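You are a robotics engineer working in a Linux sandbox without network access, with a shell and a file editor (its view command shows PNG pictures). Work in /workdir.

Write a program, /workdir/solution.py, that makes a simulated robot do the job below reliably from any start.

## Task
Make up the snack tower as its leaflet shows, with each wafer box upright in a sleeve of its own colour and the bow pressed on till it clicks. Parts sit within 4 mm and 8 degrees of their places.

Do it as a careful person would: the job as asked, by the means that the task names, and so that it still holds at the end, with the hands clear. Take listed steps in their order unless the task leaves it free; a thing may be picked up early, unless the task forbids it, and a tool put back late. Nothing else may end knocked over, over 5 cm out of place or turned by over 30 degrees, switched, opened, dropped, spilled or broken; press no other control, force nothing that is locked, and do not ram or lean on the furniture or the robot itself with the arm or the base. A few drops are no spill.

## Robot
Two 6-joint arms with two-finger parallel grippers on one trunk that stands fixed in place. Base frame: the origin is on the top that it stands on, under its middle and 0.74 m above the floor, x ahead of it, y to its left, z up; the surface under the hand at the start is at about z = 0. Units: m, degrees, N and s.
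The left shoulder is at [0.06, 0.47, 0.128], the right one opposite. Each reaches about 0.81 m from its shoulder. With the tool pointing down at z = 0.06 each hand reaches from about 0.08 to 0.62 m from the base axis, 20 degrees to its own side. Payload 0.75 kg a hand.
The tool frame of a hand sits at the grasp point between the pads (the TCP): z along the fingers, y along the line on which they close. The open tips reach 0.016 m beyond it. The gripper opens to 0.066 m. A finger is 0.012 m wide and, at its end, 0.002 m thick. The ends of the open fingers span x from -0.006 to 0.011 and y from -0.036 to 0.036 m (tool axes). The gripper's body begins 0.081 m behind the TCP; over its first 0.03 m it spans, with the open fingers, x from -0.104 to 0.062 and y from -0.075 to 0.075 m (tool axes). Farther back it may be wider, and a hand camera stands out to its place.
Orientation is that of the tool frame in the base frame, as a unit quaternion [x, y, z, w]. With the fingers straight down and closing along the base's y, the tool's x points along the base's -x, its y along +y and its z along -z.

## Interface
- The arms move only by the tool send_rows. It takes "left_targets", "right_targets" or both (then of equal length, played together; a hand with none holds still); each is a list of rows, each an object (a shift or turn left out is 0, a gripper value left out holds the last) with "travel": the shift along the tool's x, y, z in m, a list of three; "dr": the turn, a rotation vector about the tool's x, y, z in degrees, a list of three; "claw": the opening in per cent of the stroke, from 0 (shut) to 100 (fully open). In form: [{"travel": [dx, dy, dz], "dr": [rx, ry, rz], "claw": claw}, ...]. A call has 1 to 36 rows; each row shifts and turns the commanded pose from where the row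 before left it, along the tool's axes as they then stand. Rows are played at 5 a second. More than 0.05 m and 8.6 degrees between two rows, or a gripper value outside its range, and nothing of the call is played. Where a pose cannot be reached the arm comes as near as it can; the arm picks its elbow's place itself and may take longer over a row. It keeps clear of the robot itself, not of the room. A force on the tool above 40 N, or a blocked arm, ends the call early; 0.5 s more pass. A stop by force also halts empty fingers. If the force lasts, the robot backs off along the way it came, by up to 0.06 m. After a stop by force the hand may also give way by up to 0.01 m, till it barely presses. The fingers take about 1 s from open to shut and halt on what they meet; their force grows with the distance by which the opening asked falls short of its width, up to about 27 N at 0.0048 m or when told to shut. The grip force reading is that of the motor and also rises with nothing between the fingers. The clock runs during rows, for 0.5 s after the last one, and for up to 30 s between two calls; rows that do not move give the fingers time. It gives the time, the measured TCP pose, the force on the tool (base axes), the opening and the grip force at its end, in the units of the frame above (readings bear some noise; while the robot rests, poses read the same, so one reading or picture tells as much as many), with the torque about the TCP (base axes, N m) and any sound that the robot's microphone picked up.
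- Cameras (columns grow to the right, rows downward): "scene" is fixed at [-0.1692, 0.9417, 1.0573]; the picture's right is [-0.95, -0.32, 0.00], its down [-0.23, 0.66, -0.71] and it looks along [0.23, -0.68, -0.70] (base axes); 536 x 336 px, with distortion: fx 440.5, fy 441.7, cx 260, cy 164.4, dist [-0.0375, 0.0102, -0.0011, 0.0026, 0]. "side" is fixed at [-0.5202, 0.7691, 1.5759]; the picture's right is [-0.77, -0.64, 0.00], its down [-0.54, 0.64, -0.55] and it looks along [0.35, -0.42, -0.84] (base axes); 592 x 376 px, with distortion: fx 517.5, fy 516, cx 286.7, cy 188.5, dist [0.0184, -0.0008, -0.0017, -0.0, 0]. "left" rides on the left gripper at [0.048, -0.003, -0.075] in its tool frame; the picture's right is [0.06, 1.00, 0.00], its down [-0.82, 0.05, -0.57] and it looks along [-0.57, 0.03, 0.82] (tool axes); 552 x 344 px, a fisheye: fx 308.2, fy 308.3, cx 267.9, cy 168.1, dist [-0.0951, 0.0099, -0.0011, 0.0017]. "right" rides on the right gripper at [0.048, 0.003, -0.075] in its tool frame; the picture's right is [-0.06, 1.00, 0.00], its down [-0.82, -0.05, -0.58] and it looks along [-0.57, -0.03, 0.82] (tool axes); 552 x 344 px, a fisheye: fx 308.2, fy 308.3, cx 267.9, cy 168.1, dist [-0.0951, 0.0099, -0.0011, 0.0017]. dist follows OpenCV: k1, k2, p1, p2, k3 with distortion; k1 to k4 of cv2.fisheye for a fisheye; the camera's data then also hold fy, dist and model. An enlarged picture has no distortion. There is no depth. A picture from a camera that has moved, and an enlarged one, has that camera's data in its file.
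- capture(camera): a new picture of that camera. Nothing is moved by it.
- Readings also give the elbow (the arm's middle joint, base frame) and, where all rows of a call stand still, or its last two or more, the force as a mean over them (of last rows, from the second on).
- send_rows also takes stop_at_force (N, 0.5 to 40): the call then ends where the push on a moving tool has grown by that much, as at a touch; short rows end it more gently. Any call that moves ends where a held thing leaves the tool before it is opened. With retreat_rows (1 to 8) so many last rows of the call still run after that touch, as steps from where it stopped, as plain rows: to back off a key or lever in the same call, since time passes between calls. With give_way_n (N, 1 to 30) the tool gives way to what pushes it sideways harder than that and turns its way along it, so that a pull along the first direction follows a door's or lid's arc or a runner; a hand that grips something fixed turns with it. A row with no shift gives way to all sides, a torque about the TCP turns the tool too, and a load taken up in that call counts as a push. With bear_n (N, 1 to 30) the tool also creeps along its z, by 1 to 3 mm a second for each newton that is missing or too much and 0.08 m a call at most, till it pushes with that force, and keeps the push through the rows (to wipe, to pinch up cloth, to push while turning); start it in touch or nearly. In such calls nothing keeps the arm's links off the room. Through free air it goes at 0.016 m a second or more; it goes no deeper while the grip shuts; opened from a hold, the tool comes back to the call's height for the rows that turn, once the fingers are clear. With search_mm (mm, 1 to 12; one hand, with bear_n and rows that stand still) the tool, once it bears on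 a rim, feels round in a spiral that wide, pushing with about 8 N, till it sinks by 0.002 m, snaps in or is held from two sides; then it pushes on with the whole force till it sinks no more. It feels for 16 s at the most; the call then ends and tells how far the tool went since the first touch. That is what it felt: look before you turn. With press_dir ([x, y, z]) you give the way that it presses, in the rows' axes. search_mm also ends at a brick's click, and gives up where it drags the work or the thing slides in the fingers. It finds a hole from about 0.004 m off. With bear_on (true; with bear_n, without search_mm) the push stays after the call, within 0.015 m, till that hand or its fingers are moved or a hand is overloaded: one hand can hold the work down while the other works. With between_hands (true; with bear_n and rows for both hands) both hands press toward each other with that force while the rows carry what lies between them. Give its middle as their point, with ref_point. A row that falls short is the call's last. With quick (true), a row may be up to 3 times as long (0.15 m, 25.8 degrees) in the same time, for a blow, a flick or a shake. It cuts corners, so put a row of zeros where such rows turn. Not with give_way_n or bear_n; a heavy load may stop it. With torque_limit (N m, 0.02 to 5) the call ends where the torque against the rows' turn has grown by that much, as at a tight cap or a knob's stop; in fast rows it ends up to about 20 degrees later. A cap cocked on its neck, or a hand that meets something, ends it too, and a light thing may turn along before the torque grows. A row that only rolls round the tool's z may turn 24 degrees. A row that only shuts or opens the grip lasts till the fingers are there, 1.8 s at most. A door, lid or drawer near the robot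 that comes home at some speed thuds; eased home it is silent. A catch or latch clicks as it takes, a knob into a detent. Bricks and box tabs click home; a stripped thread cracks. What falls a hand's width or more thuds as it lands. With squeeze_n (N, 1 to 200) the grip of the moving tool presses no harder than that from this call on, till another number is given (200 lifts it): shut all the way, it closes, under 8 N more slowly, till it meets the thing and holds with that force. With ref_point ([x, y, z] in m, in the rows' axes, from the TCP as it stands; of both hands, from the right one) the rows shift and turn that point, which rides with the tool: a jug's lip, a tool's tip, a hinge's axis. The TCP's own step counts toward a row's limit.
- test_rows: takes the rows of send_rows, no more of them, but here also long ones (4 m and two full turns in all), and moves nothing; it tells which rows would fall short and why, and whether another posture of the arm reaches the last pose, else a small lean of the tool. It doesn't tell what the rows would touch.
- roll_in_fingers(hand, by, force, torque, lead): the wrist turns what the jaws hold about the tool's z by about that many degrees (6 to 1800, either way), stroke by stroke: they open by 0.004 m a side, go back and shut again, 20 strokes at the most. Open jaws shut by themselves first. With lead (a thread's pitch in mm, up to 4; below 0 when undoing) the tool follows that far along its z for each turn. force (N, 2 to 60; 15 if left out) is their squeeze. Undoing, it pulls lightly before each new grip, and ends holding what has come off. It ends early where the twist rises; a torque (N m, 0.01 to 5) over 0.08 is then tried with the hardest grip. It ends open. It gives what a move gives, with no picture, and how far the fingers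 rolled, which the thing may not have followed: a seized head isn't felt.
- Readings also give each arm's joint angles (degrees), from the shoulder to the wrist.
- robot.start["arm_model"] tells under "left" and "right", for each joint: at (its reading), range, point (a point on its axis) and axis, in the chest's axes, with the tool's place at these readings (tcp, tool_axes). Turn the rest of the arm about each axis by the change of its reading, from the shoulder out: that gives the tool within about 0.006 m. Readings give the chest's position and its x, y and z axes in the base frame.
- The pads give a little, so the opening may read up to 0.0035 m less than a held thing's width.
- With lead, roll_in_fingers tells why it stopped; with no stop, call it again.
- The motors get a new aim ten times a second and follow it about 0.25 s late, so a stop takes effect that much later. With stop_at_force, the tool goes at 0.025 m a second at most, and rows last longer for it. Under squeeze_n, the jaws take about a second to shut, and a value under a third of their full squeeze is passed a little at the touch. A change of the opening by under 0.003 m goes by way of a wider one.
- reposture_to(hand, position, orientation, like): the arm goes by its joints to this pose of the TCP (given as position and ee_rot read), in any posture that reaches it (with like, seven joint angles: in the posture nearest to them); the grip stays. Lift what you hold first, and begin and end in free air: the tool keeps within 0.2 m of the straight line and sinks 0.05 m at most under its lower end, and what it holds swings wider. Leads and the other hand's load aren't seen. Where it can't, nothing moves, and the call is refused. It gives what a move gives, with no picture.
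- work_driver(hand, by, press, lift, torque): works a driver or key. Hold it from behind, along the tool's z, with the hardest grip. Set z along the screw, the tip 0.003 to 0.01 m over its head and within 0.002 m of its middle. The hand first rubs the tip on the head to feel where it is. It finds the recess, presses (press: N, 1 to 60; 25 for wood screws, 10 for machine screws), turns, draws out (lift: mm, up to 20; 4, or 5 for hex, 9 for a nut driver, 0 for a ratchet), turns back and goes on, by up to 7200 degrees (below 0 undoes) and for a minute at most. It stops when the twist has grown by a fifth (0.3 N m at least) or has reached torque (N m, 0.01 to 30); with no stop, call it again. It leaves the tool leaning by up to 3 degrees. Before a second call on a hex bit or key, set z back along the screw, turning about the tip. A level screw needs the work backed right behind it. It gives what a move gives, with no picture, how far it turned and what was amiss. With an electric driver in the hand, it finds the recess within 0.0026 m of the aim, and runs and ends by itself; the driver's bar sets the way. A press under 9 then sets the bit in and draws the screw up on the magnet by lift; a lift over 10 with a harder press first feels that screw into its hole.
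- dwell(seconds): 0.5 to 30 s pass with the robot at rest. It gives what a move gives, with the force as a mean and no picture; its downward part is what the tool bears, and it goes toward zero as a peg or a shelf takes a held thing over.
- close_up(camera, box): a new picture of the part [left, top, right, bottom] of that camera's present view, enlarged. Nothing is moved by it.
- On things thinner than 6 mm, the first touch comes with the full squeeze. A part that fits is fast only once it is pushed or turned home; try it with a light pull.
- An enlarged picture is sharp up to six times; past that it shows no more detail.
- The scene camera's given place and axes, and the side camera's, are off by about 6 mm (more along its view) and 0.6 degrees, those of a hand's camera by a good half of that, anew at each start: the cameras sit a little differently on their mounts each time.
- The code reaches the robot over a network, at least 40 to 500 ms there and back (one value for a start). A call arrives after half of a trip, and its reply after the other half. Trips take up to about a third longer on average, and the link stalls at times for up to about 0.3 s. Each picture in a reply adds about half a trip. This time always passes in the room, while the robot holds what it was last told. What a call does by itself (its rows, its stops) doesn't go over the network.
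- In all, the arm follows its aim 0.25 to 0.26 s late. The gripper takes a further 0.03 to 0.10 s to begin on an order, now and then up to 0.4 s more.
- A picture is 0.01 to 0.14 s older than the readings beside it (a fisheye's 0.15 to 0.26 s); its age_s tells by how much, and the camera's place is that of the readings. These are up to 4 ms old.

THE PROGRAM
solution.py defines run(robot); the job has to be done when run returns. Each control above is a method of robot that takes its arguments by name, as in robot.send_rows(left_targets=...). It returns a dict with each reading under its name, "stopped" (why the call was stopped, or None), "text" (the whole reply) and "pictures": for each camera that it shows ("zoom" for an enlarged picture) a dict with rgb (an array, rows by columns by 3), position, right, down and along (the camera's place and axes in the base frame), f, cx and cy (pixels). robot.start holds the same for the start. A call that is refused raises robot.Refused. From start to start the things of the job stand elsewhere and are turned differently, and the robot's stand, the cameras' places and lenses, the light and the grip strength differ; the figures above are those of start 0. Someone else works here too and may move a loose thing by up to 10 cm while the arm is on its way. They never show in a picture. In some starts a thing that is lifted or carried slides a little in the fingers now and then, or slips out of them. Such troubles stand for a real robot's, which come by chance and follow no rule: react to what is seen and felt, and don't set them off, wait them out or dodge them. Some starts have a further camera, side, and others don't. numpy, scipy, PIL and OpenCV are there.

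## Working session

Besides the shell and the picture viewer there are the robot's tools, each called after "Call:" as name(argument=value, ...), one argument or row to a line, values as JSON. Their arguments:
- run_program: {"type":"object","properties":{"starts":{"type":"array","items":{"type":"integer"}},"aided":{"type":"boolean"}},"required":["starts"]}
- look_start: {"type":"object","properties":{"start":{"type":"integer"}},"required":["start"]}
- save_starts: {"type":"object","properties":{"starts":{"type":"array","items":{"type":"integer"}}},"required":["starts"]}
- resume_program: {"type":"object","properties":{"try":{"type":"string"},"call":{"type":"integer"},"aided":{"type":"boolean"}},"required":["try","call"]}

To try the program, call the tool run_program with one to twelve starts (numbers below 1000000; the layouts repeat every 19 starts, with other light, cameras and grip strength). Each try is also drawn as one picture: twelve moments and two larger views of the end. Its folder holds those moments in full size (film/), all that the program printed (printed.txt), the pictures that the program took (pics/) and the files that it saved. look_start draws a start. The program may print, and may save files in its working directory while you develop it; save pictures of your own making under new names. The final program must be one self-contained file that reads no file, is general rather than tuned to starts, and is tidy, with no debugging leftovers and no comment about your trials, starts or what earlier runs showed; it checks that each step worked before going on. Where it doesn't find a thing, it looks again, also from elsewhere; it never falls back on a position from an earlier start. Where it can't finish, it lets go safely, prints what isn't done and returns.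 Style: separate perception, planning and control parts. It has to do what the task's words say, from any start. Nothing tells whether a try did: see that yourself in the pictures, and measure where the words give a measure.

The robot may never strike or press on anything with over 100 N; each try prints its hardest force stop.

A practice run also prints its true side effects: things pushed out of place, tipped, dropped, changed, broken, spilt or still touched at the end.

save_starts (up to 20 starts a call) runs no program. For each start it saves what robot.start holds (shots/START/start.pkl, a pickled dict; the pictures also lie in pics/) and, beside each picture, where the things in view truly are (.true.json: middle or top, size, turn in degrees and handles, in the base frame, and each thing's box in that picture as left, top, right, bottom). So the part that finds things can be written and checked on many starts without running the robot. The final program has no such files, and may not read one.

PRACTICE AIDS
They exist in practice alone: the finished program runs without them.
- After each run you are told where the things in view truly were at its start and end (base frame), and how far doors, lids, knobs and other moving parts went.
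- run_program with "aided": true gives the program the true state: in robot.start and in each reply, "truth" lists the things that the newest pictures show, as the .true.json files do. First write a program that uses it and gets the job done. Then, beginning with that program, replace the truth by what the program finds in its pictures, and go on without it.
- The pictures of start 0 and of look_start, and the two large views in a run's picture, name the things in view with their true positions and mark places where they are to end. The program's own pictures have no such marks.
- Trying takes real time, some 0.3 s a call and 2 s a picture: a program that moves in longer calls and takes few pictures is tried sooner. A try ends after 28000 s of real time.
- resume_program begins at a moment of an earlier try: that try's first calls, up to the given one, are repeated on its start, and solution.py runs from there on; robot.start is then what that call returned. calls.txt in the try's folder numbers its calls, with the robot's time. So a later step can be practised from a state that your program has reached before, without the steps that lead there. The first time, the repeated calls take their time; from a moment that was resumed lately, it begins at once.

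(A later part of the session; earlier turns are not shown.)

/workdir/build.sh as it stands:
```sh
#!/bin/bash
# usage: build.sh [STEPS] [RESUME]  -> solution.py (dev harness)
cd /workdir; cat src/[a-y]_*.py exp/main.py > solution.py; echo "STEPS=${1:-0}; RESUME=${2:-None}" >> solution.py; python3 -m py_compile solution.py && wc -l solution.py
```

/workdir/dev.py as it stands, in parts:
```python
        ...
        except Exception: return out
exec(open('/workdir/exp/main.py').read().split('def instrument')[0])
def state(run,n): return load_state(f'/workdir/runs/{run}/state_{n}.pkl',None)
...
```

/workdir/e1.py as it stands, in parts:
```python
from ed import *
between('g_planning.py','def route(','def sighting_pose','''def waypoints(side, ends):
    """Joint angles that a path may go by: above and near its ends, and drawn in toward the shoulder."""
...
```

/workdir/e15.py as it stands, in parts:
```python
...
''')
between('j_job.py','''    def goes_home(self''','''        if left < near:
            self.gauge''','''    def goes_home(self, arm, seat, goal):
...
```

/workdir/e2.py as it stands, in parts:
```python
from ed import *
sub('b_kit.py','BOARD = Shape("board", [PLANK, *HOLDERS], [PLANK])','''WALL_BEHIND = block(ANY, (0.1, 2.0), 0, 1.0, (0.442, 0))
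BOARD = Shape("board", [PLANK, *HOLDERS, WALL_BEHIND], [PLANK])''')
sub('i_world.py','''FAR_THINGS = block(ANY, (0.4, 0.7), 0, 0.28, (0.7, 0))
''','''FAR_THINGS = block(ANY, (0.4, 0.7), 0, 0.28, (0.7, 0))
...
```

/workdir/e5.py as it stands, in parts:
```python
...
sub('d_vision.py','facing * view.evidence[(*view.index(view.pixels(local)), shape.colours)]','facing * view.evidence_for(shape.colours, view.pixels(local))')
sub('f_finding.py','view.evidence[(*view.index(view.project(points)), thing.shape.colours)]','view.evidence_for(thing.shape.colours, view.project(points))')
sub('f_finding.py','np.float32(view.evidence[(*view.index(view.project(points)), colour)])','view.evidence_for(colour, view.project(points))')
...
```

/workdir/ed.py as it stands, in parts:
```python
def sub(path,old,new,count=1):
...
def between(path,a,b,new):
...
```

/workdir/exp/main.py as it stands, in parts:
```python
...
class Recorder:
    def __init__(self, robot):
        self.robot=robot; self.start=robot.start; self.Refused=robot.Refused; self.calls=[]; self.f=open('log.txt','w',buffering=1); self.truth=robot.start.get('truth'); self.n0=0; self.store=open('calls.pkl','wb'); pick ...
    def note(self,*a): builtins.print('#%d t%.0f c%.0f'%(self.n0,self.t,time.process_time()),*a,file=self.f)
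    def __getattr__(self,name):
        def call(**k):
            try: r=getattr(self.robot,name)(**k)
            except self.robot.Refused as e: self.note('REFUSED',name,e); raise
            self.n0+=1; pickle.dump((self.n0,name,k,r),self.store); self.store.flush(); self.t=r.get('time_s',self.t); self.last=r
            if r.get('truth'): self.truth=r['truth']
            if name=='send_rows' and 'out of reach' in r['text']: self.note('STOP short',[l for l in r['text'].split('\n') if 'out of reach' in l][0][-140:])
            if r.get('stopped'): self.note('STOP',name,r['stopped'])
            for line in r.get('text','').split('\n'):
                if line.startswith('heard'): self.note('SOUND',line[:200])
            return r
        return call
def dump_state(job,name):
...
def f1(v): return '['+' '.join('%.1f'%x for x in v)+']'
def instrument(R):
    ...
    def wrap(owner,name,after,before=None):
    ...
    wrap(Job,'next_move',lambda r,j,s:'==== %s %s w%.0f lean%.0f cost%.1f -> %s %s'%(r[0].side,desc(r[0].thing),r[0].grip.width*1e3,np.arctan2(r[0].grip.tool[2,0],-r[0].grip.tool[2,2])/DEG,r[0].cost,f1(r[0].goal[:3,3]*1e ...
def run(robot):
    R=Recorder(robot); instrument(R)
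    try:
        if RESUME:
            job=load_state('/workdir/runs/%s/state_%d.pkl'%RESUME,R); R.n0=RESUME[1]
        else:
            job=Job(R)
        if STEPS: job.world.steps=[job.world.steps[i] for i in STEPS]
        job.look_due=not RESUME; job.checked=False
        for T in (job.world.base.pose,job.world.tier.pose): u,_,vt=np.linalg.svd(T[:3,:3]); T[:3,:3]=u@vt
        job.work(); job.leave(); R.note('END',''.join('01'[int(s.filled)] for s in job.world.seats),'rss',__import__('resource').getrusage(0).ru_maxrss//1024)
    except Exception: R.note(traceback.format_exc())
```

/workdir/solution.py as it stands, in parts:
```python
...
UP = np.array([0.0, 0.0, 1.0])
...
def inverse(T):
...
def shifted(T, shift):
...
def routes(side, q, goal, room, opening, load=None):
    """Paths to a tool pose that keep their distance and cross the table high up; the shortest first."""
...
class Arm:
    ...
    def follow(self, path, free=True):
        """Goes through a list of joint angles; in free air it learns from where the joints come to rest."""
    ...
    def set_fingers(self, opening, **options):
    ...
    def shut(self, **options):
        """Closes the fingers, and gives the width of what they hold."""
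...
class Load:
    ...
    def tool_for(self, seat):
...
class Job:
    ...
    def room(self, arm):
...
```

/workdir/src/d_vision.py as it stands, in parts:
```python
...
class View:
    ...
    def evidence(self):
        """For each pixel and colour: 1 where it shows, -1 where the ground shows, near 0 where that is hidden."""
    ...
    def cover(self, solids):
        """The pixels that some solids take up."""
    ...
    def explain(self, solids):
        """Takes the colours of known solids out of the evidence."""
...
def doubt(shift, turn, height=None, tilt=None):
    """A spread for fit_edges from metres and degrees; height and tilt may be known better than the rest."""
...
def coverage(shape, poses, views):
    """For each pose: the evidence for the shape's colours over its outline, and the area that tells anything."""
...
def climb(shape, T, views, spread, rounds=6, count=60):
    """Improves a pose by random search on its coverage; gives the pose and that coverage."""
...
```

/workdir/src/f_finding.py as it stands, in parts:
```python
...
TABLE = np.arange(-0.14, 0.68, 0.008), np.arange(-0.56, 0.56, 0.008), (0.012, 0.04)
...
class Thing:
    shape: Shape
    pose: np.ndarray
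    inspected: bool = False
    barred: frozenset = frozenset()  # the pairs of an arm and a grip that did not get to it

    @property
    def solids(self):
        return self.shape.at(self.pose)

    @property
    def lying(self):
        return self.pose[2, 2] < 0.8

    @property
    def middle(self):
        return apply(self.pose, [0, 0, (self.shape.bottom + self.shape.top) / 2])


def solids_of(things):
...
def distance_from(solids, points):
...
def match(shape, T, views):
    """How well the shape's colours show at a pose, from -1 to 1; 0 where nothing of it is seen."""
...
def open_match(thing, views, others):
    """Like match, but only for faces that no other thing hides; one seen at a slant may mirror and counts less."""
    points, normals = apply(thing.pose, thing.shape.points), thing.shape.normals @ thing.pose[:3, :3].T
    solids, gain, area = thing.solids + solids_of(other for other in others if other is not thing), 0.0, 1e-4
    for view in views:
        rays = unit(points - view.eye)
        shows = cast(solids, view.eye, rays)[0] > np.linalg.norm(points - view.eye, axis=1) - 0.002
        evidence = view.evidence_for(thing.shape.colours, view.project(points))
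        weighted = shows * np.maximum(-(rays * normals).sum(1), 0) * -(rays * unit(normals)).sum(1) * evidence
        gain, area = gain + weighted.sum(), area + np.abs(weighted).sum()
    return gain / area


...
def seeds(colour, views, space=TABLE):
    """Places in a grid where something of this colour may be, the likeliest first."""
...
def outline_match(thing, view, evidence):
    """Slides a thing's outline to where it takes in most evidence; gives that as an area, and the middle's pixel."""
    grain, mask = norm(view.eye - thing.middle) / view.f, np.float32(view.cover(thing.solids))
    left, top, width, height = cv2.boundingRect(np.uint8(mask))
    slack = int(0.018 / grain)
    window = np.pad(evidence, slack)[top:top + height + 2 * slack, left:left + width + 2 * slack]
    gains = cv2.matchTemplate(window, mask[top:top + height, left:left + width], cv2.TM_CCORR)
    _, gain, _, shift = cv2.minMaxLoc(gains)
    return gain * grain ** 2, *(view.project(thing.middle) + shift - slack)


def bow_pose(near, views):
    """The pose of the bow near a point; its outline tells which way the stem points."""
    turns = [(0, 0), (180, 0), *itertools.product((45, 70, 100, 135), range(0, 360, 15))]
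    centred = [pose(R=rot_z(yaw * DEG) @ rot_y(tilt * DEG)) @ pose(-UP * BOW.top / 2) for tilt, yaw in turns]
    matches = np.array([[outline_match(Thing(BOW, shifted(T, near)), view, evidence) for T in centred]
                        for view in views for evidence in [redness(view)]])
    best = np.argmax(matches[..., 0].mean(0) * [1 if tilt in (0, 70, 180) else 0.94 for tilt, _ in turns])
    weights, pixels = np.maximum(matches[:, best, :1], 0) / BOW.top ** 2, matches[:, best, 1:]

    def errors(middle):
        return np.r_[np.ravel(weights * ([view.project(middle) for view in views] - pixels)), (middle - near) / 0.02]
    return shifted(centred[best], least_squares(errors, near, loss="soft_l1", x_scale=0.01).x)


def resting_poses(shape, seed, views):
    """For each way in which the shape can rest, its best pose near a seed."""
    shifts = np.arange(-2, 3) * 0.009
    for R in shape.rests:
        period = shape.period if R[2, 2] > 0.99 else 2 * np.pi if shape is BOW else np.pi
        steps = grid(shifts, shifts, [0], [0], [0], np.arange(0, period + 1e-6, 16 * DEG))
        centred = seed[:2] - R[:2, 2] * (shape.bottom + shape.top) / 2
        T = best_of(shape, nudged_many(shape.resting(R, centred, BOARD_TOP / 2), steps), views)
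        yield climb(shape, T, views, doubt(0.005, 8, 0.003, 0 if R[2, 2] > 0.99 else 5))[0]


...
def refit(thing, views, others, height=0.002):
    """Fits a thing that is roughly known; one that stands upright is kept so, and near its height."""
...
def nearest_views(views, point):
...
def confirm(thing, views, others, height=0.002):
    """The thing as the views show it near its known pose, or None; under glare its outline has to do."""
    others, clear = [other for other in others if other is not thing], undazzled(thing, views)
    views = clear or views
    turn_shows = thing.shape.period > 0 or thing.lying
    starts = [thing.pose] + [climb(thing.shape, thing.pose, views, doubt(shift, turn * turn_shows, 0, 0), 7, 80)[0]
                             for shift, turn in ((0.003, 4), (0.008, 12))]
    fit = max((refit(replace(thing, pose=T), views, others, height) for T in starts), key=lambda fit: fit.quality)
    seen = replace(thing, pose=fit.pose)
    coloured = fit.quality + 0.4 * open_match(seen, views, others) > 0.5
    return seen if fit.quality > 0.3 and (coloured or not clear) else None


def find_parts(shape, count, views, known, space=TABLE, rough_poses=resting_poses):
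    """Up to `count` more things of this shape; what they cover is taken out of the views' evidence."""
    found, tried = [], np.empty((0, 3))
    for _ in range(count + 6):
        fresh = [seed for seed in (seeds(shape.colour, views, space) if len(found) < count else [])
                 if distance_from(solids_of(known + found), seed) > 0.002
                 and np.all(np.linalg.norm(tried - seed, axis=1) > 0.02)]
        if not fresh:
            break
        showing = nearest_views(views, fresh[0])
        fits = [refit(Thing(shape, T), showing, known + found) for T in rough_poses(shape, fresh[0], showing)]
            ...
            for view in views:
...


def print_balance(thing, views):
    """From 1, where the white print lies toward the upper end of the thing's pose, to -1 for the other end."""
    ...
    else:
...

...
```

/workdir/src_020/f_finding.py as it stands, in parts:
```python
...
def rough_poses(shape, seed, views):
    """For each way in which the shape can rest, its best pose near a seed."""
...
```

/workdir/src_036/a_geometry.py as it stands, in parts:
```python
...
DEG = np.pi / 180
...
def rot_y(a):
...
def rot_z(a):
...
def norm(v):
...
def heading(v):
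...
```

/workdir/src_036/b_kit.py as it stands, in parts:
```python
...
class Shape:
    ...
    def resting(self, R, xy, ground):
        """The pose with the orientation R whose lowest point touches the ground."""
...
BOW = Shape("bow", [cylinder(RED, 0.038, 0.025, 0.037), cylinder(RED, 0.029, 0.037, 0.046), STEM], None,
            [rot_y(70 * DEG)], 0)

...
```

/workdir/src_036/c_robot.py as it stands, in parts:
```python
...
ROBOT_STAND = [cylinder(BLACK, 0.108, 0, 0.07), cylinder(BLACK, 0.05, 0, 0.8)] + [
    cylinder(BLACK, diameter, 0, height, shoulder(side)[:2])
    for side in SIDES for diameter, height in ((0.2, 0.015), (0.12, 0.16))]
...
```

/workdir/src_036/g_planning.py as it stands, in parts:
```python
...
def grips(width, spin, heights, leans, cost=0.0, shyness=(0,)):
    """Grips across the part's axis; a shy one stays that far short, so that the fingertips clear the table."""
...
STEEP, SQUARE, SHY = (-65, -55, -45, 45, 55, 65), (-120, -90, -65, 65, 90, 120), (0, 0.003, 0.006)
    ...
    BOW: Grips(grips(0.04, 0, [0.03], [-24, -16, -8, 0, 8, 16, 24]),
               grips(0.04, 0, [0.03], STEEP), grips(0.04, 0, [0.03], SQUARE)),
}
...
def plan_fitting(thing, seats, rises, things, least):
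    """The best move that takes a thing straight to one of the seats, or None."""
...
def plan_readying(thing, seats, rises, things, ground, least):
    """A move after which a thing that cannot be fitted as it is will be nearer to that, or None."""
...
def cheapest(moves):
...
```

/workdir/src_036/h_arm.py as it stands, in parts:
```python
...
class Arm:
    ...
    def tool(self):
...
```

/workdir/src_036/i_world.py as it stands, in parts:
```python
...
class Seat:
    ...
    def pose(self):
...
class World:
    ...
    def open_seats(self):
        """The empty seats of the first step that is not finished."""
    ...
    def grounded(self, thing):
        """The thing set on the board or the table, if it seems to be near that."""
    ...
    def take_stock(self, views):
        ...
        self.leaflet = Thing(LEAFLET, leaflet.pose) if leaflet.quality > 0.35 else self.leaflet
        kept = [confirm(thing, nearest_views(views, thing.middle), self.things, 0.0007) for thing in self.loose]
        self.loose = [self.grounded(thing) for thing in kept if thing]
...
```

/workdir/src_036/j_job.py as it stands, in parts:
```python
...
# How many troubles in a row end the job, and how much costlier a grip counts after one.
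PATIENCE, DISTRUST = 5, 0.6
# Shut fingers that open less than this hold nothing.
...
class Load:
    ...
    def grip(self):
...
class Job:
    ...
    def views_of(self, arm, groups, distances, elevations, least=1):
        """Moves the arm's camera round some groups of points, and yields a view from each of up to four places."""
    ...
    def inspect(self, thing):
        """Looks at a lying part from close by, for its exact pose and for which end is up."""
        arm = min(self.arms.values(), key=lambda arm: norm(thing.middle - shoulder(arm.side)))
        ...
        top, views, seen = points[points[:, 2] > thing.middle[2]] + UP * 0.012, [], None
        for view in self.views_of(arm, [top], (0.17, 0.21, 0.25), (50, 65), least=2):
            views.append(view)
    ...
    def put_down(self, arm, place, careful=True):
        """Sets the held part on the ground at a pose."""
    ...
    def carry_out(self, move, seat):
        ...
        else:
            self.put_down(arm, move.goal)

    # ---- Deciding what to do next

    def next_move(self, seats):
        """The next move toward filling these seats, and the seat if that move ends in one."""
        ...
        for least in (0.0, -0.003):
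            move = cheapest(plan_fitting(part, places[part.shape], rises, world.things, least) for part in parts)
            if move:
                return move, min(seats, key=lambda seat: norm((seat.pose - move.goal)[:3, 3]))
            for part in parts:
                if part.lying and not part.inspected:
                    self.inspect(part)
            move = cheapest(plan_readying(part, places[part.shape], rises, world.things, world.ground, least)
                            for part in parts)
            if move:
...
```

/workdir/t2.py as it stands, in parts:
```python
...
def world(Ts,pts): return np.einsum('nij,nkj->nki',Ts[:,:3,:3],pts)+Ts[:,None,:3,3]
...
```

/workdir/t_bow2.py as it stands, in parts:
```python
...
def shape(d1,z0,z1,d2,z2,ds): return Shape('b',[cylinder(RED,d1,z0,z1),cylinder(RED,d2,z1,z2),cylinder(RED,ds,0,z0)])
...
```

```bash
cd /workdir; export OMP_NUM_THREADS=1 OPENBLAS_NUM_THREADS=1; python3 - <<'E'
from ed import *
sub('f_finding.py','''    @property
    def middle(self):''','''    @property
    def doubtful(self):
        return self.lying and not self.inspected

    @property
    def middle(self):''')
between('f_finding.py','''    turn_shows = thing.shape.period''','''    fit = max((refit(replace(thing''','''    if thing.shape is BOW and len(nearest_views(views, thing.middle)) > 1:
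        thing, starts = replace(thing, inspected=False), [bow_pose(thing.middle, nearest_views(views, thing.middle))]
    else:
        turn_shows = thing.shape.period > 0 or thing.lying
        spreads = doubt(0.003, 4 * turn_shows, 0, 0), doubt(0.008, 12 * turn_shows, 0, 0)
        starts = [thing.pose] + [climb(thing.shape, thing.pose, views, spread, 7, 80)[0] for spread in spreads]
''')
between('f_finding.py','''def find_parts(''','''def print_balance''','''def part_near(shape, seed, views, known, rough_poses):
    """The thing of this shape that at least two views show near a seed, or None."""
    views = nearest_views(views, seed)
    if len(views) < 2:
        return None
    starts = [bow_pose(seed, views)] if shape is BOW else rough_poses(shape, seed, views)
    fit = max((refit(Thing(shape, T), views, known) for T in starts),
              key=lambda fit: fit.quality * coverage(shape, fit.pose[None], views)[0][0])
    return Thing(shape, fit.pose) if fit.quality > 0.33 and match(shape, fit.pose, views) > 0.3 else None


def find_parts(shape, count, views, known, space=TABLE, rough_poses=resting_poses):
    """Up to `count` more things of this shape; what they cover is taken out of the views' evidence."""
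    found, tried = [], np.empty((0, 3))
    for _ in range(count + 6):
        fresh = [seed for seed in (seeds(shape.colour, views, space) if len(found) < count else [])
                 if distance_from(solids_of(known + found), seed) > 0.002
                 and np.all(np.linalg.norm(tried - seed, axis=1) > 0.02)]
        if not fresh:
            break
        thing = part_near(shape, fresh[0], views, known + found, rough_poses)
        if thing:
            found.append(thing)
            for view in views:
                view.explain(thing.solids)
        else:
            tried = np.vstack([tried, fresh[0]])
    return found


''')
sub('f_finding.py','''        period = shape.period if R[2, 2] > 0.99 else 2 * np.pi if shape is BOW else np.pi
''','''        period = shape.period if R[2, 2] > 0.99 else np.pi
''')
sub('f_finding.py','''    grain, mask = norm(view.eye - thing.middle) / view.f, np.float32(view.cover(thing.solids))
    left, top, width, height = cv2.boundingRect(np.uint8(mask))''','''    grain, mask = norm(view.eye - thing.middle) / view.f, view.cover(thing.solids)
    left, top, width, height = cv2.boundingRect(mask)''')
sub('f_finding.py','''window, mask[top:top + height, left:left + width], cv2''','''window, np.float32(mask[top:top + height, left:left + width]), cv2''')
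sub('f_finding.py','''    turns = [(0, 0), (180, 0), *itertools''','''    attitudes = [(0, 0), (180, 0), *itertools''')
sub('f_finding.py','''for tilt, yaw in turns]''','''for tilt, yaw in attitudes]''')
sub('f_finding.py','''for tilt, _ in turns]''','''for tilt, _ in attitudes]''')
sub('i_world.py','''        kept = [confirm(''','''        for view in views:
            view.screens = self.leaflet.solids[:1] if self.leaflet else []
        kept = [confirm(''')
sub('b_kit.py','''            [rot_y(70 * DEG)], 0)''','''            [rot_y(70 * DEG), rot_y(90 * DEG)], 0)''')
sub('g_planning.py','''grips(0.04, 0, [0.03], STEEP), grips(0.04, 0, [0.03], SQUARE)),''','''grips(0.04, 0, [0.03], [-45, -35, 35, 45]),
               grips(0.04, 0, [0.03], [-140, -130, -120, -90, -65, 65, 90, 120, 130, 140])),''')
sub('j_job.py','''        for view in self.views_of(arm, [top], (0.17, 0.21, 0.25), (50, 65), least=2):''','''        for view in self.views_of(arm, [top], (0.17, 0.21, 0.25), (50, 38 if thing.shape is BOW else 65), least=2):''')
sub('j_job.py','''            self.put_down(arm, move.goal)

''','''            self.put_down(arm, move.goal)
            if move.thing.shape is BOW:
                self.inspect(self.world.loose[-1])

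''')
sub('j_job.py','''        """Looks at a lying part from close by, for its exact pose and for which end is up."""''','''        """Looks at a part that lies or may have toppled from close by, for its exact pose and for which end is up."""''')
sub('j_job.py','''            move = cheapest(plan_fitting(part, places[part.shape], rises, world.things, least) for part in parts)
''','''            move = cheapest(plan_fitting(part, places[part.shape], rises, world.things, least)
                            for part in parts if not part.doubtful)
''')
sub('j_job.py','''            for part in parts:
                if part.lying and not part.inspected:
                    self.inspect(part)
''','''            for part in parts:
                if part.doubtful:
                    self.inspect(part)
                    return self.next_move(seats)
''')
sub('j_job.py','''PATIENCE, DISTRUST = 5, 0.6''','''PATIENCE, DISTRUST = 7, 0.6''')
E
cat > t_bow4.py <<'E'
exec(open('/workdir/dev.py').read())
job=state('036_start165',581); w=job.world; bow=[t for t in w.loose if t.shape is BOW][0]; seat=w.open_seats[0]
tilt=lambda T:np.arccos(T[2,2].clip(-1,1))/DEG
rng=np.random.default_rng(1)
for tl in (180,70):
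  for k in range(16):
    while True:
        xy=rng.uniform([.08,-.3],[.45,.3])
        if distance_from(solids_of(t for t in w.things if t is not bow)+ROBOT_STAND,np.array([[*xy,.035]]))[0]>.0245 and norm(xy-w.base.pose[:2,3])>.12: break
    bow.pose=w.grounded(Thing(BOW,BOW.resting(rot_z(rng.uniform(0,6.3))@rot_y(tl*DEG),xy,.004))).pose; t=time.time(); s=''
    for i in range(4):
        m=None
        for least in (0,-.003):
            m=plan_fitting(bow,[seat.pose],seat.rises,w.things,least); fin=bool(m)
            m=m or plan_readying(bow,[seat.pose],seat.rises,w.things,w.ground,least)
            if m: break
        if not m: s+=' NONE'; break
        s+=' | %s lean%.0f c%.1f ->%.0f %s'%(m.side,np.arctan2(m.grip.tool[2,0],-m.grip.tool[2,2])/DEG,m.cost,tilt(m.goal),'SEAT' if fin else f1(m.goal[:2,3]*1e3))
        if fin: break
        bow.pose=BOW.resting(rot_z(heading(m.goal[:,2]))@rot_y(min(70,tilt(m.goal))*DEG),m.goal[:2,3],.004); bow.pose=w.grounded(bow).pose
    print(tl,f1(xy*1e3),s,'%.1fs'%(time.time()-t),flush=True)
E
python3 t_bow4.py
```

```text
180 [133.3 269.2]  | left lean-140 c5.0 ->90 [208.6 364.1] | left lean24 c1.8 ->1 SEAT 0.6s
180 [90.2 152.1]  | left lean-140 c5.0 ->90 [208.6 364.1] | left lean24 c1.8 ->1 SEAT 0.7s
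180 [129.6 -58.1]  | right lean130 c3.9 ->90 [453.2 -427.6] | right lean16 c1.4 ->1 SEAT 0.8s
180 [442.9 277.0]  | left lean-140 c3.4 ->90 [458.7 382.4] | left lean16 c1.4 ->1 SEAT 0.6s
180 [280.3 -133.9]  | right lean130 c3.4 ->90 [453.2 -427.6] | right lean16 c1.4 ->1 SEAT 0.7s
180 [122.9 74.1]  | left lean130 c5.1 ->90 [208.6 364.1] | left lean24 c2.8 ->1 SEAT 0.8s
180 [306.8 250.4]  | left lean-140 c4.9 ->90 [208.6 364.1] | left lean24 c1.8 ->1 SEAT 0.6s
180 [103.1 84.8]  NONE 0.6s
180 [299.4 -143.9]  | right lean130 c3.4 ->90 [453.2 -427.6] | right lean16 c1.4 ->1 SEAT 0.7s
180 [358.6 -211.2]  | right lean-140 c3.4 ->90 [453.2 -427.6] | right lean16 c1.4 ->1 SEAT 0.6s
180 [396.4 216.8]  | left lean-140 c3.4 ->90 [458.8 392.4] | left lean24 c1.4 ->1 SEAT 0.6s
180 [254.6 -135.6]  | right lean-140 c3.4 ->90 [453.2 -427.6] | right lean16 c1.4 ->1 SEAT 0.7s
180 [389.2 -130.9]  | right lean130 c3.7 ->90 [453.2 -427.6] | right lean16 c1.4 ->1 SEAT 0.7s
180 [89.1 104.1]  | left lean130 c6.5 ->90 [208.6 364.1] | left lean24 c2.8 ->1 SEAT 1.3s
180 [385.9 231.3]  | left lean130 c3.6 ->90 [458.8 392.4] | left lean24 c1.4 ->1 SEAT 0.6s
180 [103.2 195.3]  | left lean130 c5.6 ->90 [208.6 364.1] | left lean24 c2.8 ->1 SEAT 0.6s
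70 [218.8 -110.0]  | right lean24 c4.3 ->1 SEAT 0.0s
70 [146.1 -62.2]  | left lean-90 c3.0 ->90 [508.8 392.1] | left lean16 c1.4 ->1 SEAT 1.0s
70 [119.2 79.9]  | left lean24 c1.5 ->1 SEAT 0.0s
70 [348.4 92.3]  NONE 0.4s
70 [400.9 79.3]  | left lean-120 c6.3 ->90 [458.7 382.4] | left lean16 c1.4 ->1 SEAT 0.7s
70 [152.6 297.7]  | left lean90 c1.9 ->90 [208.6 364.1] | left lean24 c2.1 ->1 SEAT 0.5s
70 [338.2 -222.8]  | right lean24 c1.7 ->1 SEAT 0.1s
70 [390.7 135.9]  | left lean16 c4.0 ->1 SEAT 0.0s
70 [185.0 -111.5]  | right lean90 c3.9 ->90 [453.2 -427.6] | right lean16 c1.4 ->1 SEAT 0.5s
70 [293.4 283.0]  | left lean65 c3.6 ->70 [208.6 364.1] | left lean24 c3.0 ->1 SEAT 0.5s
70 [300.9 250.6]  | left lean35 c3.2 ->0 [228.6 374.0] | left lean8 c0.6 ->1 SEAT 0.9s
70 [265.1 -253.7]  | right lean45 c2.0 ->0 [244.4 -256.1] | right lean-8 c0.6 ->1 SEAT 0.9s
70 [274.5 -210.6]  | right lean24 c1.5 ->1 SEAT 0.0s
70 [228.6 -122.9]  | right lean16 c1.5 ->1 SEAT 0.0s
70 [126.1 140.2]  | left lean-24 c3.2 ->1 SEAT 0.0s
70 [225.2 -160.9]  | right lean16 c1.5 ->1 SEAT 0.0s
```

```bash
cd /workdir; export OMP_NUM_THREADS=1 OPENBLAS_NUM_THREADS=1; python3 - <<'E'
p='/workdir/exp/main.py'; s=open(p).read()
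s=s.replace("""            if r.get('truth'): self.truth=r['truth']
""","""            if r.get('truth'):
                self.truth=r['truth']
                for t in self.truth:
                    if t['name'] in('ribbon bow','upper tier'):
                        m='%s %s tilt %s'%(t['name'],f1(np.array(t['centre'])*1e3),t.get('tilt'))
                        if self.known.get(t['name'])!=m: self.known[t['name']]=m; self.note('TRUTH',m)
""")
s=s.replace("self.calls=[];","self.calls=[]; self.known={};")
s=s.replace("""def run(robot):
    R=Recorder(robot); instrument(R)
""","""    wrap(Job,'inspect',lambda r,j,t:'%s tilt %.0f'%(desc(t),np.arccos(t.pose[2,2].clip(-1,1))/DEG))
    wrap(G,'bow_pose',lambda r,n,v:'%s tilt %.0f views %d'%(f1(Thing(BOW,r).middle*1e3),np.arccos(r[2,2].clip(-1,1))/DEG,len(v)))
    drops=dict(DROPS); rng=np.random.default_rng(int(R.start['pictures']['left']['rgb'].sum()))
    def drop(j,a,m,seat):
        if drops.get(seat.shape.name,0)<=0: return
        drops[seat.shape.name]-=1; goal=shifted(a.load.tool_for(replace(seat,local=inverse(seat.host.pose)@m.goal)),UP*seat.entry)
        path=next(routes(a.side,a.joints,goal,j.room(a),a.opening,a.load.points),None)
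        if path: a.follow(path[:1+int(rng.uniform(.15,1)*len(path))])
        R.note('PRINT DROP',seat.shape.name,f1(a.tool[:3,3]*1e3)); a.set_fingers(a.opening+.012); a.shut()
    wrap(Job,'fit',None,drop)
def run(robot):
    R=Recorder(robot); instrument(R)
""")
open(p,'w').write(s)
E
sed -i 's/RESUME=${2:-None}"/RESUME=${2:-None}; DROPS=${3:-()}"/' build.sh; ./build.sh "[1,2]" None "[('bow',1)]"; tail -1 solution.py
```

```text
2602 solution.py
STEPS=[1,2]; RESUME=None; DROPS=[('bow',1)]
```

Call:
run_program(
  starts=[19,21,23,24,28,31,146,54],
  aided=true,
)

```text
start 19: the program ran to its end; ended at 625 s after 381 calls; force stops 0; side effects: none; picture: runs/037_start19/film.png
truly, at the start (base frame, m): tower base middle [0.224, 0.015, 0.073], turned -90.0 degrees; wafer box middle [0.229, 0.36, 0.048], turned 92.0 degrees; wafer box middle [0.48, 0.32, 0.008], turned -73.0 degrees; wafer box middle [0.309, 0.289, 0.057], turned -45.0 degrees; wafer box middle [0.396, 0.141, 0.057], turned -71.0 degrees; wafer box middle [0.02, 0.206, 0.022], turned 179.0 degrees; wafer box middle [0.055, 0.273, 0.048], turned -165.0 degrees; upper tier middle [0.342, -0.262, 0.046], turned 90.0 degrees; sweet tube middle [0.104, -0.329, 0.038], turned 106.0 degrees; sweet tube middle [0.005, -0.2, 0.038], turned 41.0 degrees; sweet tube middle [0.175, -0.359, 0.038], turned 157.0 degrees; sweet tube middle [0.082, -0.2, 0.038], turned -149.0 degrees; ribbon bow middle [0.376, 0.02, 0.033], turned -171.0 degrees; red dishcloth middle [0.348, -0.464, 0.019]; yellow duster middle [0.315, 0.485, 0.014]; tower leaflet middle [0.529, 0.015, 0.133], turned -90.0 degrees
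truly, at the end (base frame, m): tower base middle [0.224, 0.015, 0.073], turned -90.0 degrees; wafer box middle [0.229, 0.36, 0.048], turned 92.0 degrees; wafer box middle [0.48, 0.32, 0.008], turned -73.0 degrees; wafer box middle [0.309, 0.289, 0.057], turned -45.0 degrees; wafer box middle [0.396, 0.141, 0.057], turned -71.0 degrees; wafer box middle [0.02, 0.206, 0.022], turned 179.0 degrees; wafer box middle [0.055, 0.273, 0.048], turned -165.0 degrees; upper tier middle [0.225, 0.014, 0.156], turned -180.0 degrees; sweet tube middle [0.104, -0.329, 0.038], turned 106.0 degrees; sweet tube middle [0.005, -0.2, 0.038], turned 41.0 degrees; sweet tube middle [0.175, -0.359, 0.038], turned 157.0 degrees; sweet tube middle [0.082, -0.2, 0.038], turned -149.0 degrees; ribbon bow middle [0.225, 0.014, 0.205], turned -88.0 degrees; yellow duster middle [0.315, 0.485, 0.014]; red dishcloth middle [0.348, -0.464, 0.019]

start 21: the program ran to its end; ended at 479 s after 302 calls; force stops 0; side effects: none; picture: runs/037_start21/film.png
truly, at the start (base frame, m): tower base middle [0.353, -0.012, 0.073], turned -85.0 degrees; wafer box middle [0.339, 0.401, 0.009], turned -177.0 degrees; wafer box middle [0.402, 0.274, 0.057], turned -47.0 degrees; wafer box middle [0.491, 0.233, 0.057], turned -128.0 degrees; wafer box middle [0.397, 0.13, 0.057], turned -102.0 degrees; wafer box middle [0.328, 0.194, 0.057], turned -94.0 degrees; wafer box middle [0.137, 0.278, 0.048], turned -104.0 degrees; upper tier middle [0.414, -0.21, 0.046], turned -90.0 degrees; sweet tube middle [0.154, -0.251, 0.038], turned 114.0 degrees; sweet tube middle [0.201, -0.327, 0.038], turned 89.0 degrees; sweet tube middle [0.37, -0.328, 0.038], turned -144.0 degrees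; sweet tube middle [0.226, -0.217, 0.047], turned -34.0 degrees; ribbon bow middle [0.591, 0.326, 0.024], turned 50.0 degrees; tower kit board middle [0.359, 0.015, 0.011], turned -90.0 degrees; tower leaflet middle [0.631, 0.001, 0.133], turned -92.0 degrees; yellow duster middle [0.415, 0.485, 0.013]
truly, at the end (base frame, m): tower base middle [0.353, -0.012, 0.073], turned -85.0 degrees; wafer box middle [0.339, 0.401, 0.009], turned -177.0 degrees; wafer box middle [0.402, 0.274, 0.057], turned -47.0 degrees; wafer box middle [0.491, 0.233, 0.057], turned -128.0 degrees; wafer box middle [0.397, 0.13, 0.057], turned -103.0 degrees; wafer box middle [0.328, 0.194, 0.057], turned -95.0 degrees; wafer box middle [0.137, 0.278, 0.048], turned -104.0 degrees; upper tier middle [0.353, -0.011, 0.156], turned -176.0 degrees; sweet tube middle [0.154, -0.251, 0.038], turned 114.0 degrees; sweet tube middle [0.201, -0.327, 0.038], turned 89.0 degrees; sweet tube middle [0.37, -0.328, 0.038], turned -144.0 degrees; sweet tube middle [0.226, -0.217, 0.047], turned -34.0 degrees; ribbon bow middle [0.353, -0.011, 0.205], turned 13.0 degrees; yellow duster middle [0.415, 0.485, 0.013]; red dishcloth middle [0.448, -0.464, 0.019]; orange t-shirt middle [0.12, -0.746, 0.026]

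start 23: the program ran to its end; ended at 810 s after 533 calls; force stops 0; side effects: none; picture: runs/037_start23/film.png
truly, at the start (base frame, m): tower base middle [0.188, -0.007, 0.073], turned -103.0 degrees; wafer box middle [0.257, 0.269, 0.057], turned -155.0 degrees; wafer box middle [0.351, -0.008, 0.057], turned 99.0 degrees; wafer box middle [0.162, 0.157, 0.057], turned 80.0 degrees; wafer box middle [0.338, 0.22, 0.057], turned 58.0 degrees; wafer box middle [0.396, -0.117, 0.057], turned -154.0 degrees; wafer box middle [0.446, 0.175, 0.057], turned 79.0 degrees; upper tier middle [0.364, -0.26, 0.046], turned -90.0 degrees; sweet tube middle [0.078, -0.18, 0.038], turned 117.0 degrees; sweet tube middle [0.076, -0.269, 0.038], turned -66.0 degrees; sweet tube middle [0.415, -0.066, 0.047], turned -68.0 degrees; sweet tube middle [0.118, -0.359, 0.038], turned -166.0 degrees; ribbon bow middle [0.267, 0.155, 0.033], turned 12.0 degrees; tower kit board middle [0.309, -0.035, 0.011], turned -90.0 degrees; tower leaflet middle [0.579, -0.026, 0.133], turned -91.0 degrees; yellow duster middle [0.364, 0.435, 0.014]
truly, at the end (base frame, m): tower base middle [0.188, -0.009, 0.073], turned -102.0 degrees; wafer box middle [0.257, 0.269, 0.057], turned -155.0 degrees; wafer box middle [0.351, -0.008, 0.057], turned 99.0 degrees; wafer box middle [0.162, 0.157, 0.057], turned 80.0 degrees; wafer box middle [0.338, 0.22, 0.057], turned 58.0 degrees; wafer box middle [0.396, -0.117, 0.057], turned -154.0 degrees; wafer box middle [0.446, 0.175, 0.057], turned 79.0 degrees; upper tier middle [0.188, -0.009, 0.156], turned 77.0 degrees; sweet tube middle [0.078, -0.18, 0.038], turned 117.0 degrees; sweet tube middle [0.076, -0.269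, 0.038], turned -66.0 degrees; sweet tube middle [0.415, -0.066, 0.047], turned -68.0 degrees; sweet tube middle [0.118, -0.359, 0.038], turned -166.0 degrees; ribbon bow middle [0.188, -0.009, 0.205], turned -145.0 degrees; yellow duster middle [0.364, 0.435, 0.014]; red dishcloth middle [0.398, -0.514, 0.019]

start 24: the program ran to its end; ended at 530 s after 308 calls; force stops 0; side effects: none; picture: runs/037_start24/film.png
truly, at the start (base frame, m): tower base middle [0.253, 0.018, 0.073], turned 4.0 degrees; wafer box middle [0.242, 0.243, 0.057], turned -149.0 degrees; wafer box middle [0.285, 0.326, 0.057], turned 94.0 degrees; wafer box middle [0.302, 0.153, 0.057], turned 157.0 degrees; wafer box middle [0.22, 0.301, 0.057], turned 69.0 degrees; wafer box middle [0.11, 0.196, 0.057], turned -130.0 degrees; wafer box middle [0.042, 0.285, 0.008], turned 103.0 degrees; upper tier middle [0.32, -0.194, 0.046], turned -177.0 degrees; sweet tube middle [0.182, -0.243, 0.047], turned 59.0 degrees; sweet tube middle [0.139, -0.327, 0.038], turned 130.0 degrees; sweet tube middle [-0.003, -0.115, 0.038], turned 8.0 degrees; sweet tube middle [0.177, -0.395, 0.038], turned 42.0 degrees; ribbon bow middle [0.422, 0.298, 0.024], turned 166.0 degrees; red dishcloth middle [0.348, -0.464, 0.019]; tower leaflet middle [0.529, 0.015, 0.133], turned -90.0 degrees; tower kit board middle [0.259, 0.015, 0.011], turned -90.0 degrees
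truly, at the end (base frame, m): tower base middle [0.253, 0.018, 0.073], turned 4.0 degrees; wafer box middle [0.242, 0.243, 0.057], turned -149.0 degrees; wafer box middle [0.285, 0.326, 0.057], turned 94.0 degrees; wafer box middle [0.302, 0.153, 0.057], turned 157.0 degrees; wafer box middle [0.22, 0.301, 0.057], turned 69.0 degrees; wafer box middle [0.11, 0.196, 0.057], turned -131.0 degrees; wafer box middle [0.042, 0.285, 0.008], turned 103.0 degrees; upper tier middle [0.253, 0.019, 0.156], turned 4.0 degrees; sweet tube middle [0.182, -0.243, 0.047], turned 59.0 degrees; sweet tube middle [0.139, -0.327, 0.038], turned 130.0 degrees; sweet tube middle [-0.003, -0.115, 0.038], turned 8.0 degrees; sweet tube middle [0.177, -0.395, 0.038], turned 42.0 degrees; ribbon bow middle [0.253, 0.019, 0.205], turned -84.0 degrees; yellow duster middle [0.315, 0.485, 0.014]; red dishcloth middle [0.348, -0.464, 0.019]

start 28: the program ran to its end; ended at 454 s after 295 calls; force stops 0; side effects: none; picture: runs/037_start28/film.png
truly, at the start (base frame, m): tower base middle [0.214, 0.043, 0.073], turned 83.0 degrees; wafer box middle [0.38, 0.068, 0.057], turned -110.0 degrees; wafer box middle [0.247, 0.193, 0.057], turned 74.0 degrees; wafer box middle [0.403, 0.003, 0.057], turned -47.0 degrees; wafer box middle [0.09, 0.314, 0.008], turned 75.0 degrees; wafer box middle [0.164, 0.212, 0.057], turned -83.0 degrees; wafer box middle [0.369, 0.246, 0.057], turned 41.0 degrees; upper tier middle [0.35, -0.284, 0.046], turned 104.0 degrees; sweet tube middle [0.305, -0.137, 0.047], turned 139.0 degrees; sweet tube middle [0.097, -0.264, 0.038], turned -11.0 degrees; sweet tube middle [0.065, -0.145, 0.038], turned -140.0 degrees; sweet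 tube middle [0.11, -0.189, 0.011], turned 91.0 degrees; ribbon bow middle [0.454, 0.278, 0.033], turned -90.0 degrees; tower kit board middle [0.309, 0.015, 0.011], turned -90.0 degrees; tower leaflet middle [0.576, 0.031, 0.133], turned -90.0 degrees; yellow duster middle [0.365, 0.485, 0.014]
truly, at the end (base frame, m): tower base middle [0.214, 0.043, 0.073], turned 83.0 degrees; wafer box middle [0.38, 0.068, 0.057], turned -110.0 degrees; wafer box middle [0.247, 0.193, 0.057], turned 74.0 degrees; wafer box middle [0.403, 0.003, 0.057], turned -47.0 degrees; wafer box middle [0.09, 0.314, 0.008], turned 75.0 degrees; wafer box middle [0.164, 0.212, 0.057], turned -83.0 degrees; wafer box middle [0.369, 0.246, 0.057], turned 41.0 degrees; upper tier middle [0.214, 0.043, 0.156], turned 172.0 degrees; sweet tube middle [0.305, -0.137, 0.047], turned 139.0 degrees; sweet tube middle [0.097, -0.264, 0.038], turned -11.0 degrees; sweet tube middle [0.065, -0.145, 0.038], turned -140.0 degrees; sweet tube middle [0.11, -0.189, 0.011], turned 91.0 degrees; ribbon bow middle [0.214, 0.043, 0.205], turned -23.0 degrees; yellow duster middle [0.365, 0.485, 0.014]; red dishcloth middle [0.398, -0.464, 0.019]; orange t-shirt middle [0.07, -0.746, 0.026]

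start 31: the program ran to its end; ended at 683 s after 420 calls; force stops 0; side effects: none; picture: runs/037_start31/film.png
truly, at the start (base frame, m): tower base middle [0.192, -0.011, 0.073], turned 19.0 degrees; wafer box middle [0.357, 0.052, 0.057], turned 128.0 degrees; wafer box middle [0.338, 0.269, 0.057], turned 73.0 degrees; wafer box middle [0.451, 0.26, 0.057], turned 80.0 degrees; wafer box middle [0.104, 0.294, 0.048], turned -64.0 degrees; wafer box middle [0.416, -0.009, 0.057], turned -44.0 degrees; wafer box middle [0.24, 0.19, 0.057], turned -13.0 degrees; upper tier middle [0.364, -0.26, 0.046], turned -90.0 degrees; sweet tube middle [0.21, -0.42, 0.038], turned 4.0 degrees; sweet tube middle [0.436, -0.135, 0.047], turned -41.0 degrees; sweet tube middle [0.114, -0.176, 0.038], turned -26.0 degrees; sweet tube middle [0.197, -0.313, 0.047], turned -18.0 degrees; ribbon bow middle [0.17, 0.353, 0.024], turned 79.0 degrees; tower kit board middle [0.309, -0.035, 0.011], turned -90.0 degrees; yellow duster middle [0.365, 0.435, 0.014]; tower leaflet middle [0.581, -0.097, 0.133], turned -89.0 degrees
truly, at the end (base frame, m): tower base middle [0.192, -0.011, 0.073], turned 19.0 degrees; wafer box middle [0.357, 0.052, 0.057], turned 128.0 degrees; wafer box middle [0.338, 0.269, 0.057], turned 73.0 degrees; wafer box middle [0.451, 0.26, 0.057], turned 80.0 degrees; wafer box middle [0.104, 0.294, 0.048], turned -64.0 degrees; wafer box middle [0.416, -0.009, 0.057], turned -44.0 degrees; wafer box middle [0.24, 0.19, 0.057], turned -13.0 degrees; upper tier middle [0.192, -0.011, 0.156], turned 20.0 degrees; sweet tube middle [0.21, -0.42, 0.038], turned 4.0 degrees; sweet tube middle [0.436, -0.135, 0.047], turned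 -41.0 degrees; sweet tube middle [0.114, -0.176, 0.038], turned -26.0 degrees; sweet tube middle [0.197, -0.313, 0.047], turned -19.0 degrees; ribbon bow middle [0.192, -0.011, 0.205], turned -179.0 degrees; yellow duster middle [0.365, 0.435, 0.014]; red dishcloth middle [0.398, -0.514, 0.019]

start 146: the program ran to its end; ended at 589 s after 389 calls; force stops 0; side effects: none; picture: runs/037_start146/film.png
truly, at the start (base frame, m): tower base middle [0.272, 0.006, 0.073], turned -121.0 degrees; wafer box middle [0.141, 0.369, 0.048], turned 9.0 degrees; wafer box middle [0.027, 0.179, 0.048], turned 25.0 degrees; wafer box middle [0.217, 0.175, 0.057], turned -14.0 degrees; wafer box middle [-0.055, 0.126, 0.048], turned -97.0 degrees; wafer box middle [0.206, 0.335, 0.048], turned 103.0 degrees; wafer box middle [0.373, 0.368, 0.01], turned 163.0 degrees; upper tier middle [0.337, -0.224, 0.046], turned 93.0 degrees; sweet tube middle [0.239, -0.425, 0.038], turned -63.0 degrees; sweet tube middle [0.17, -0.373, 0.038], turned -64.0 degrees; sweet tube middle [0.116, -0.259, 0.047], turned -70.0 degrees; sweet tube middle [0.032, -0.306, 0.038], turned 13.0 degrees; ribbon bow middle [0.512, 0.224, 0.024], turned 90.0 degrees; red dishcloth middle [0.348, -0.514, 0.019]; yellow duster middle [0.315, 0.435, 0.013]; tower leaflet middle [0.529, -0.035, 0.133], turned -90.0 degrees
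truly, at the end (base frame, m): tower base middle [0.271, 0.005, 0.073], turned -121.0 degrees; wafer box middle [0.141, 0.369, 0.048], turned 9.0 degrees; wafer box middle [0.027, 0.179, 0.048], turned 25.0 degrees; wafer box middle [0.217, 0.175, 0.057], turned -14.0 degrees; wafer box middle [-0.055, 0.126, 0.048], turned -97.0 degrees; wafer box middle [0.206, 0.335, 0.048], turned 103.0 degrees; wafer box middle [0.373, 0.368, 0.01], turned 163.0 degrees; upper tier middle [0.272, 0.005, 0.156], turned -121.0 degrees; sweet tube middle [0.239, -0.425, 0.038], turned -63.0 degrees; sweet tube middle [0.17, -0.373, 0.038], turned -64.0 degrees; sweet tube middle [0.116, -0.259, 0.047], turned -70.0 degrees; sweet tube middle [0.032, -0.306, 0.038], turned 13.0 degrees; ribbon bow middle [0.272, 0.005, 0.205], turned -134.0 degrees; yellow duster middle [0.315, 0.435, 0.013]; red dishcloth middle [0.348, -0.514, 0.019]

start 54: the program ran to its end; ended at 506 s after 299 calls; force stops 0; side effects: none; picture: runs/037_start54/film.png
truly, at the start (base frame, m): tower base middle [0.209, 0.006, 0.073], turned -176.0 degrees; wafer box middle [0.388, 0.055, 0.057], turned -83.0 degrees; wafer box middle [0.089, 0.203, 0.008], turned 102.0 degrees; wafer box middle [0.304, -0.129, 0.057], turned -178.0 degrees; wafer box middle [0.4, -0.047, 0.057], turned -106.0 degrees; wafer box middle [0.19, 0.278, 0.057], turned -161.0 degrees; wafer box middle [0.447, 0.281, 0.057], turned -14.0 degrees; upper tier middle [0.364, -0.26, 0.046], turned -90.0 degrees; sweet tube middle [0.086, -0.354, 0.038], turned 0.0 degrees; sweet tube middle [0.114, -0.238, 0.011], turned 89.0 degrees; sweet tube middle [0.239, -0.39, 0.038], turned 0.0 degrees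; sweet tube middle [0.254, -0.445, 0.038], turned -10.0 degrees; ribbon bow middle [0.165, -0.14, 0.033], turned 178.0 degrees; tower kit board middle [0.309, -0.035, 0.011], turned -90.0 degrees; tower leaflet middle [0.576, -0.074, 0.133], turned -91.0 degrees; yellow duster middle [0.365, 0.435, 0.014]
truly, at the end (base frame, m): tower base middle [0.209, 0.005, 0.073], turned -176.0 degrees; wafer box middle [0.388, 0.055, 0.057], turned -83.0 degrees; wafer box middle [0.089, 0.203, 0.008], turned 102.0 degrees; wafer box middle [0.304, -0.129, 0.057], turned -178.0 degrees; wafer box middle [0.4, -0.047, 0.057], turned -106.0 degrees; wafer box middle [0.19, 0.278, 0.057], turned -161.0 degrees; wafer box middle [0.447, 0.281, 0.057], turned -14.0 degrees; upper tier middle [0.209, 0.005, 0.156], turned 94.0 degrees; sweet tube middle [0.086, -0.354, 0.038], turned 0.0 degrees; sweet tube middle [0.114, -0.238, 0.011], turned 89.0 degrees; sweet tube middle [0.239, -0.39, 0.038], turned 0.0 degrees; sweet tube middle [0.254, -0.445, 0.038], turned -10.0 degrees; ribbon bow middle [0.209, 0.005, 0.205], turned -148.0 degrees; yellow duster middle [0.365, 0.435, 0.014]; red dishcloth middle [0.398, -0.514, 0.019]
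```

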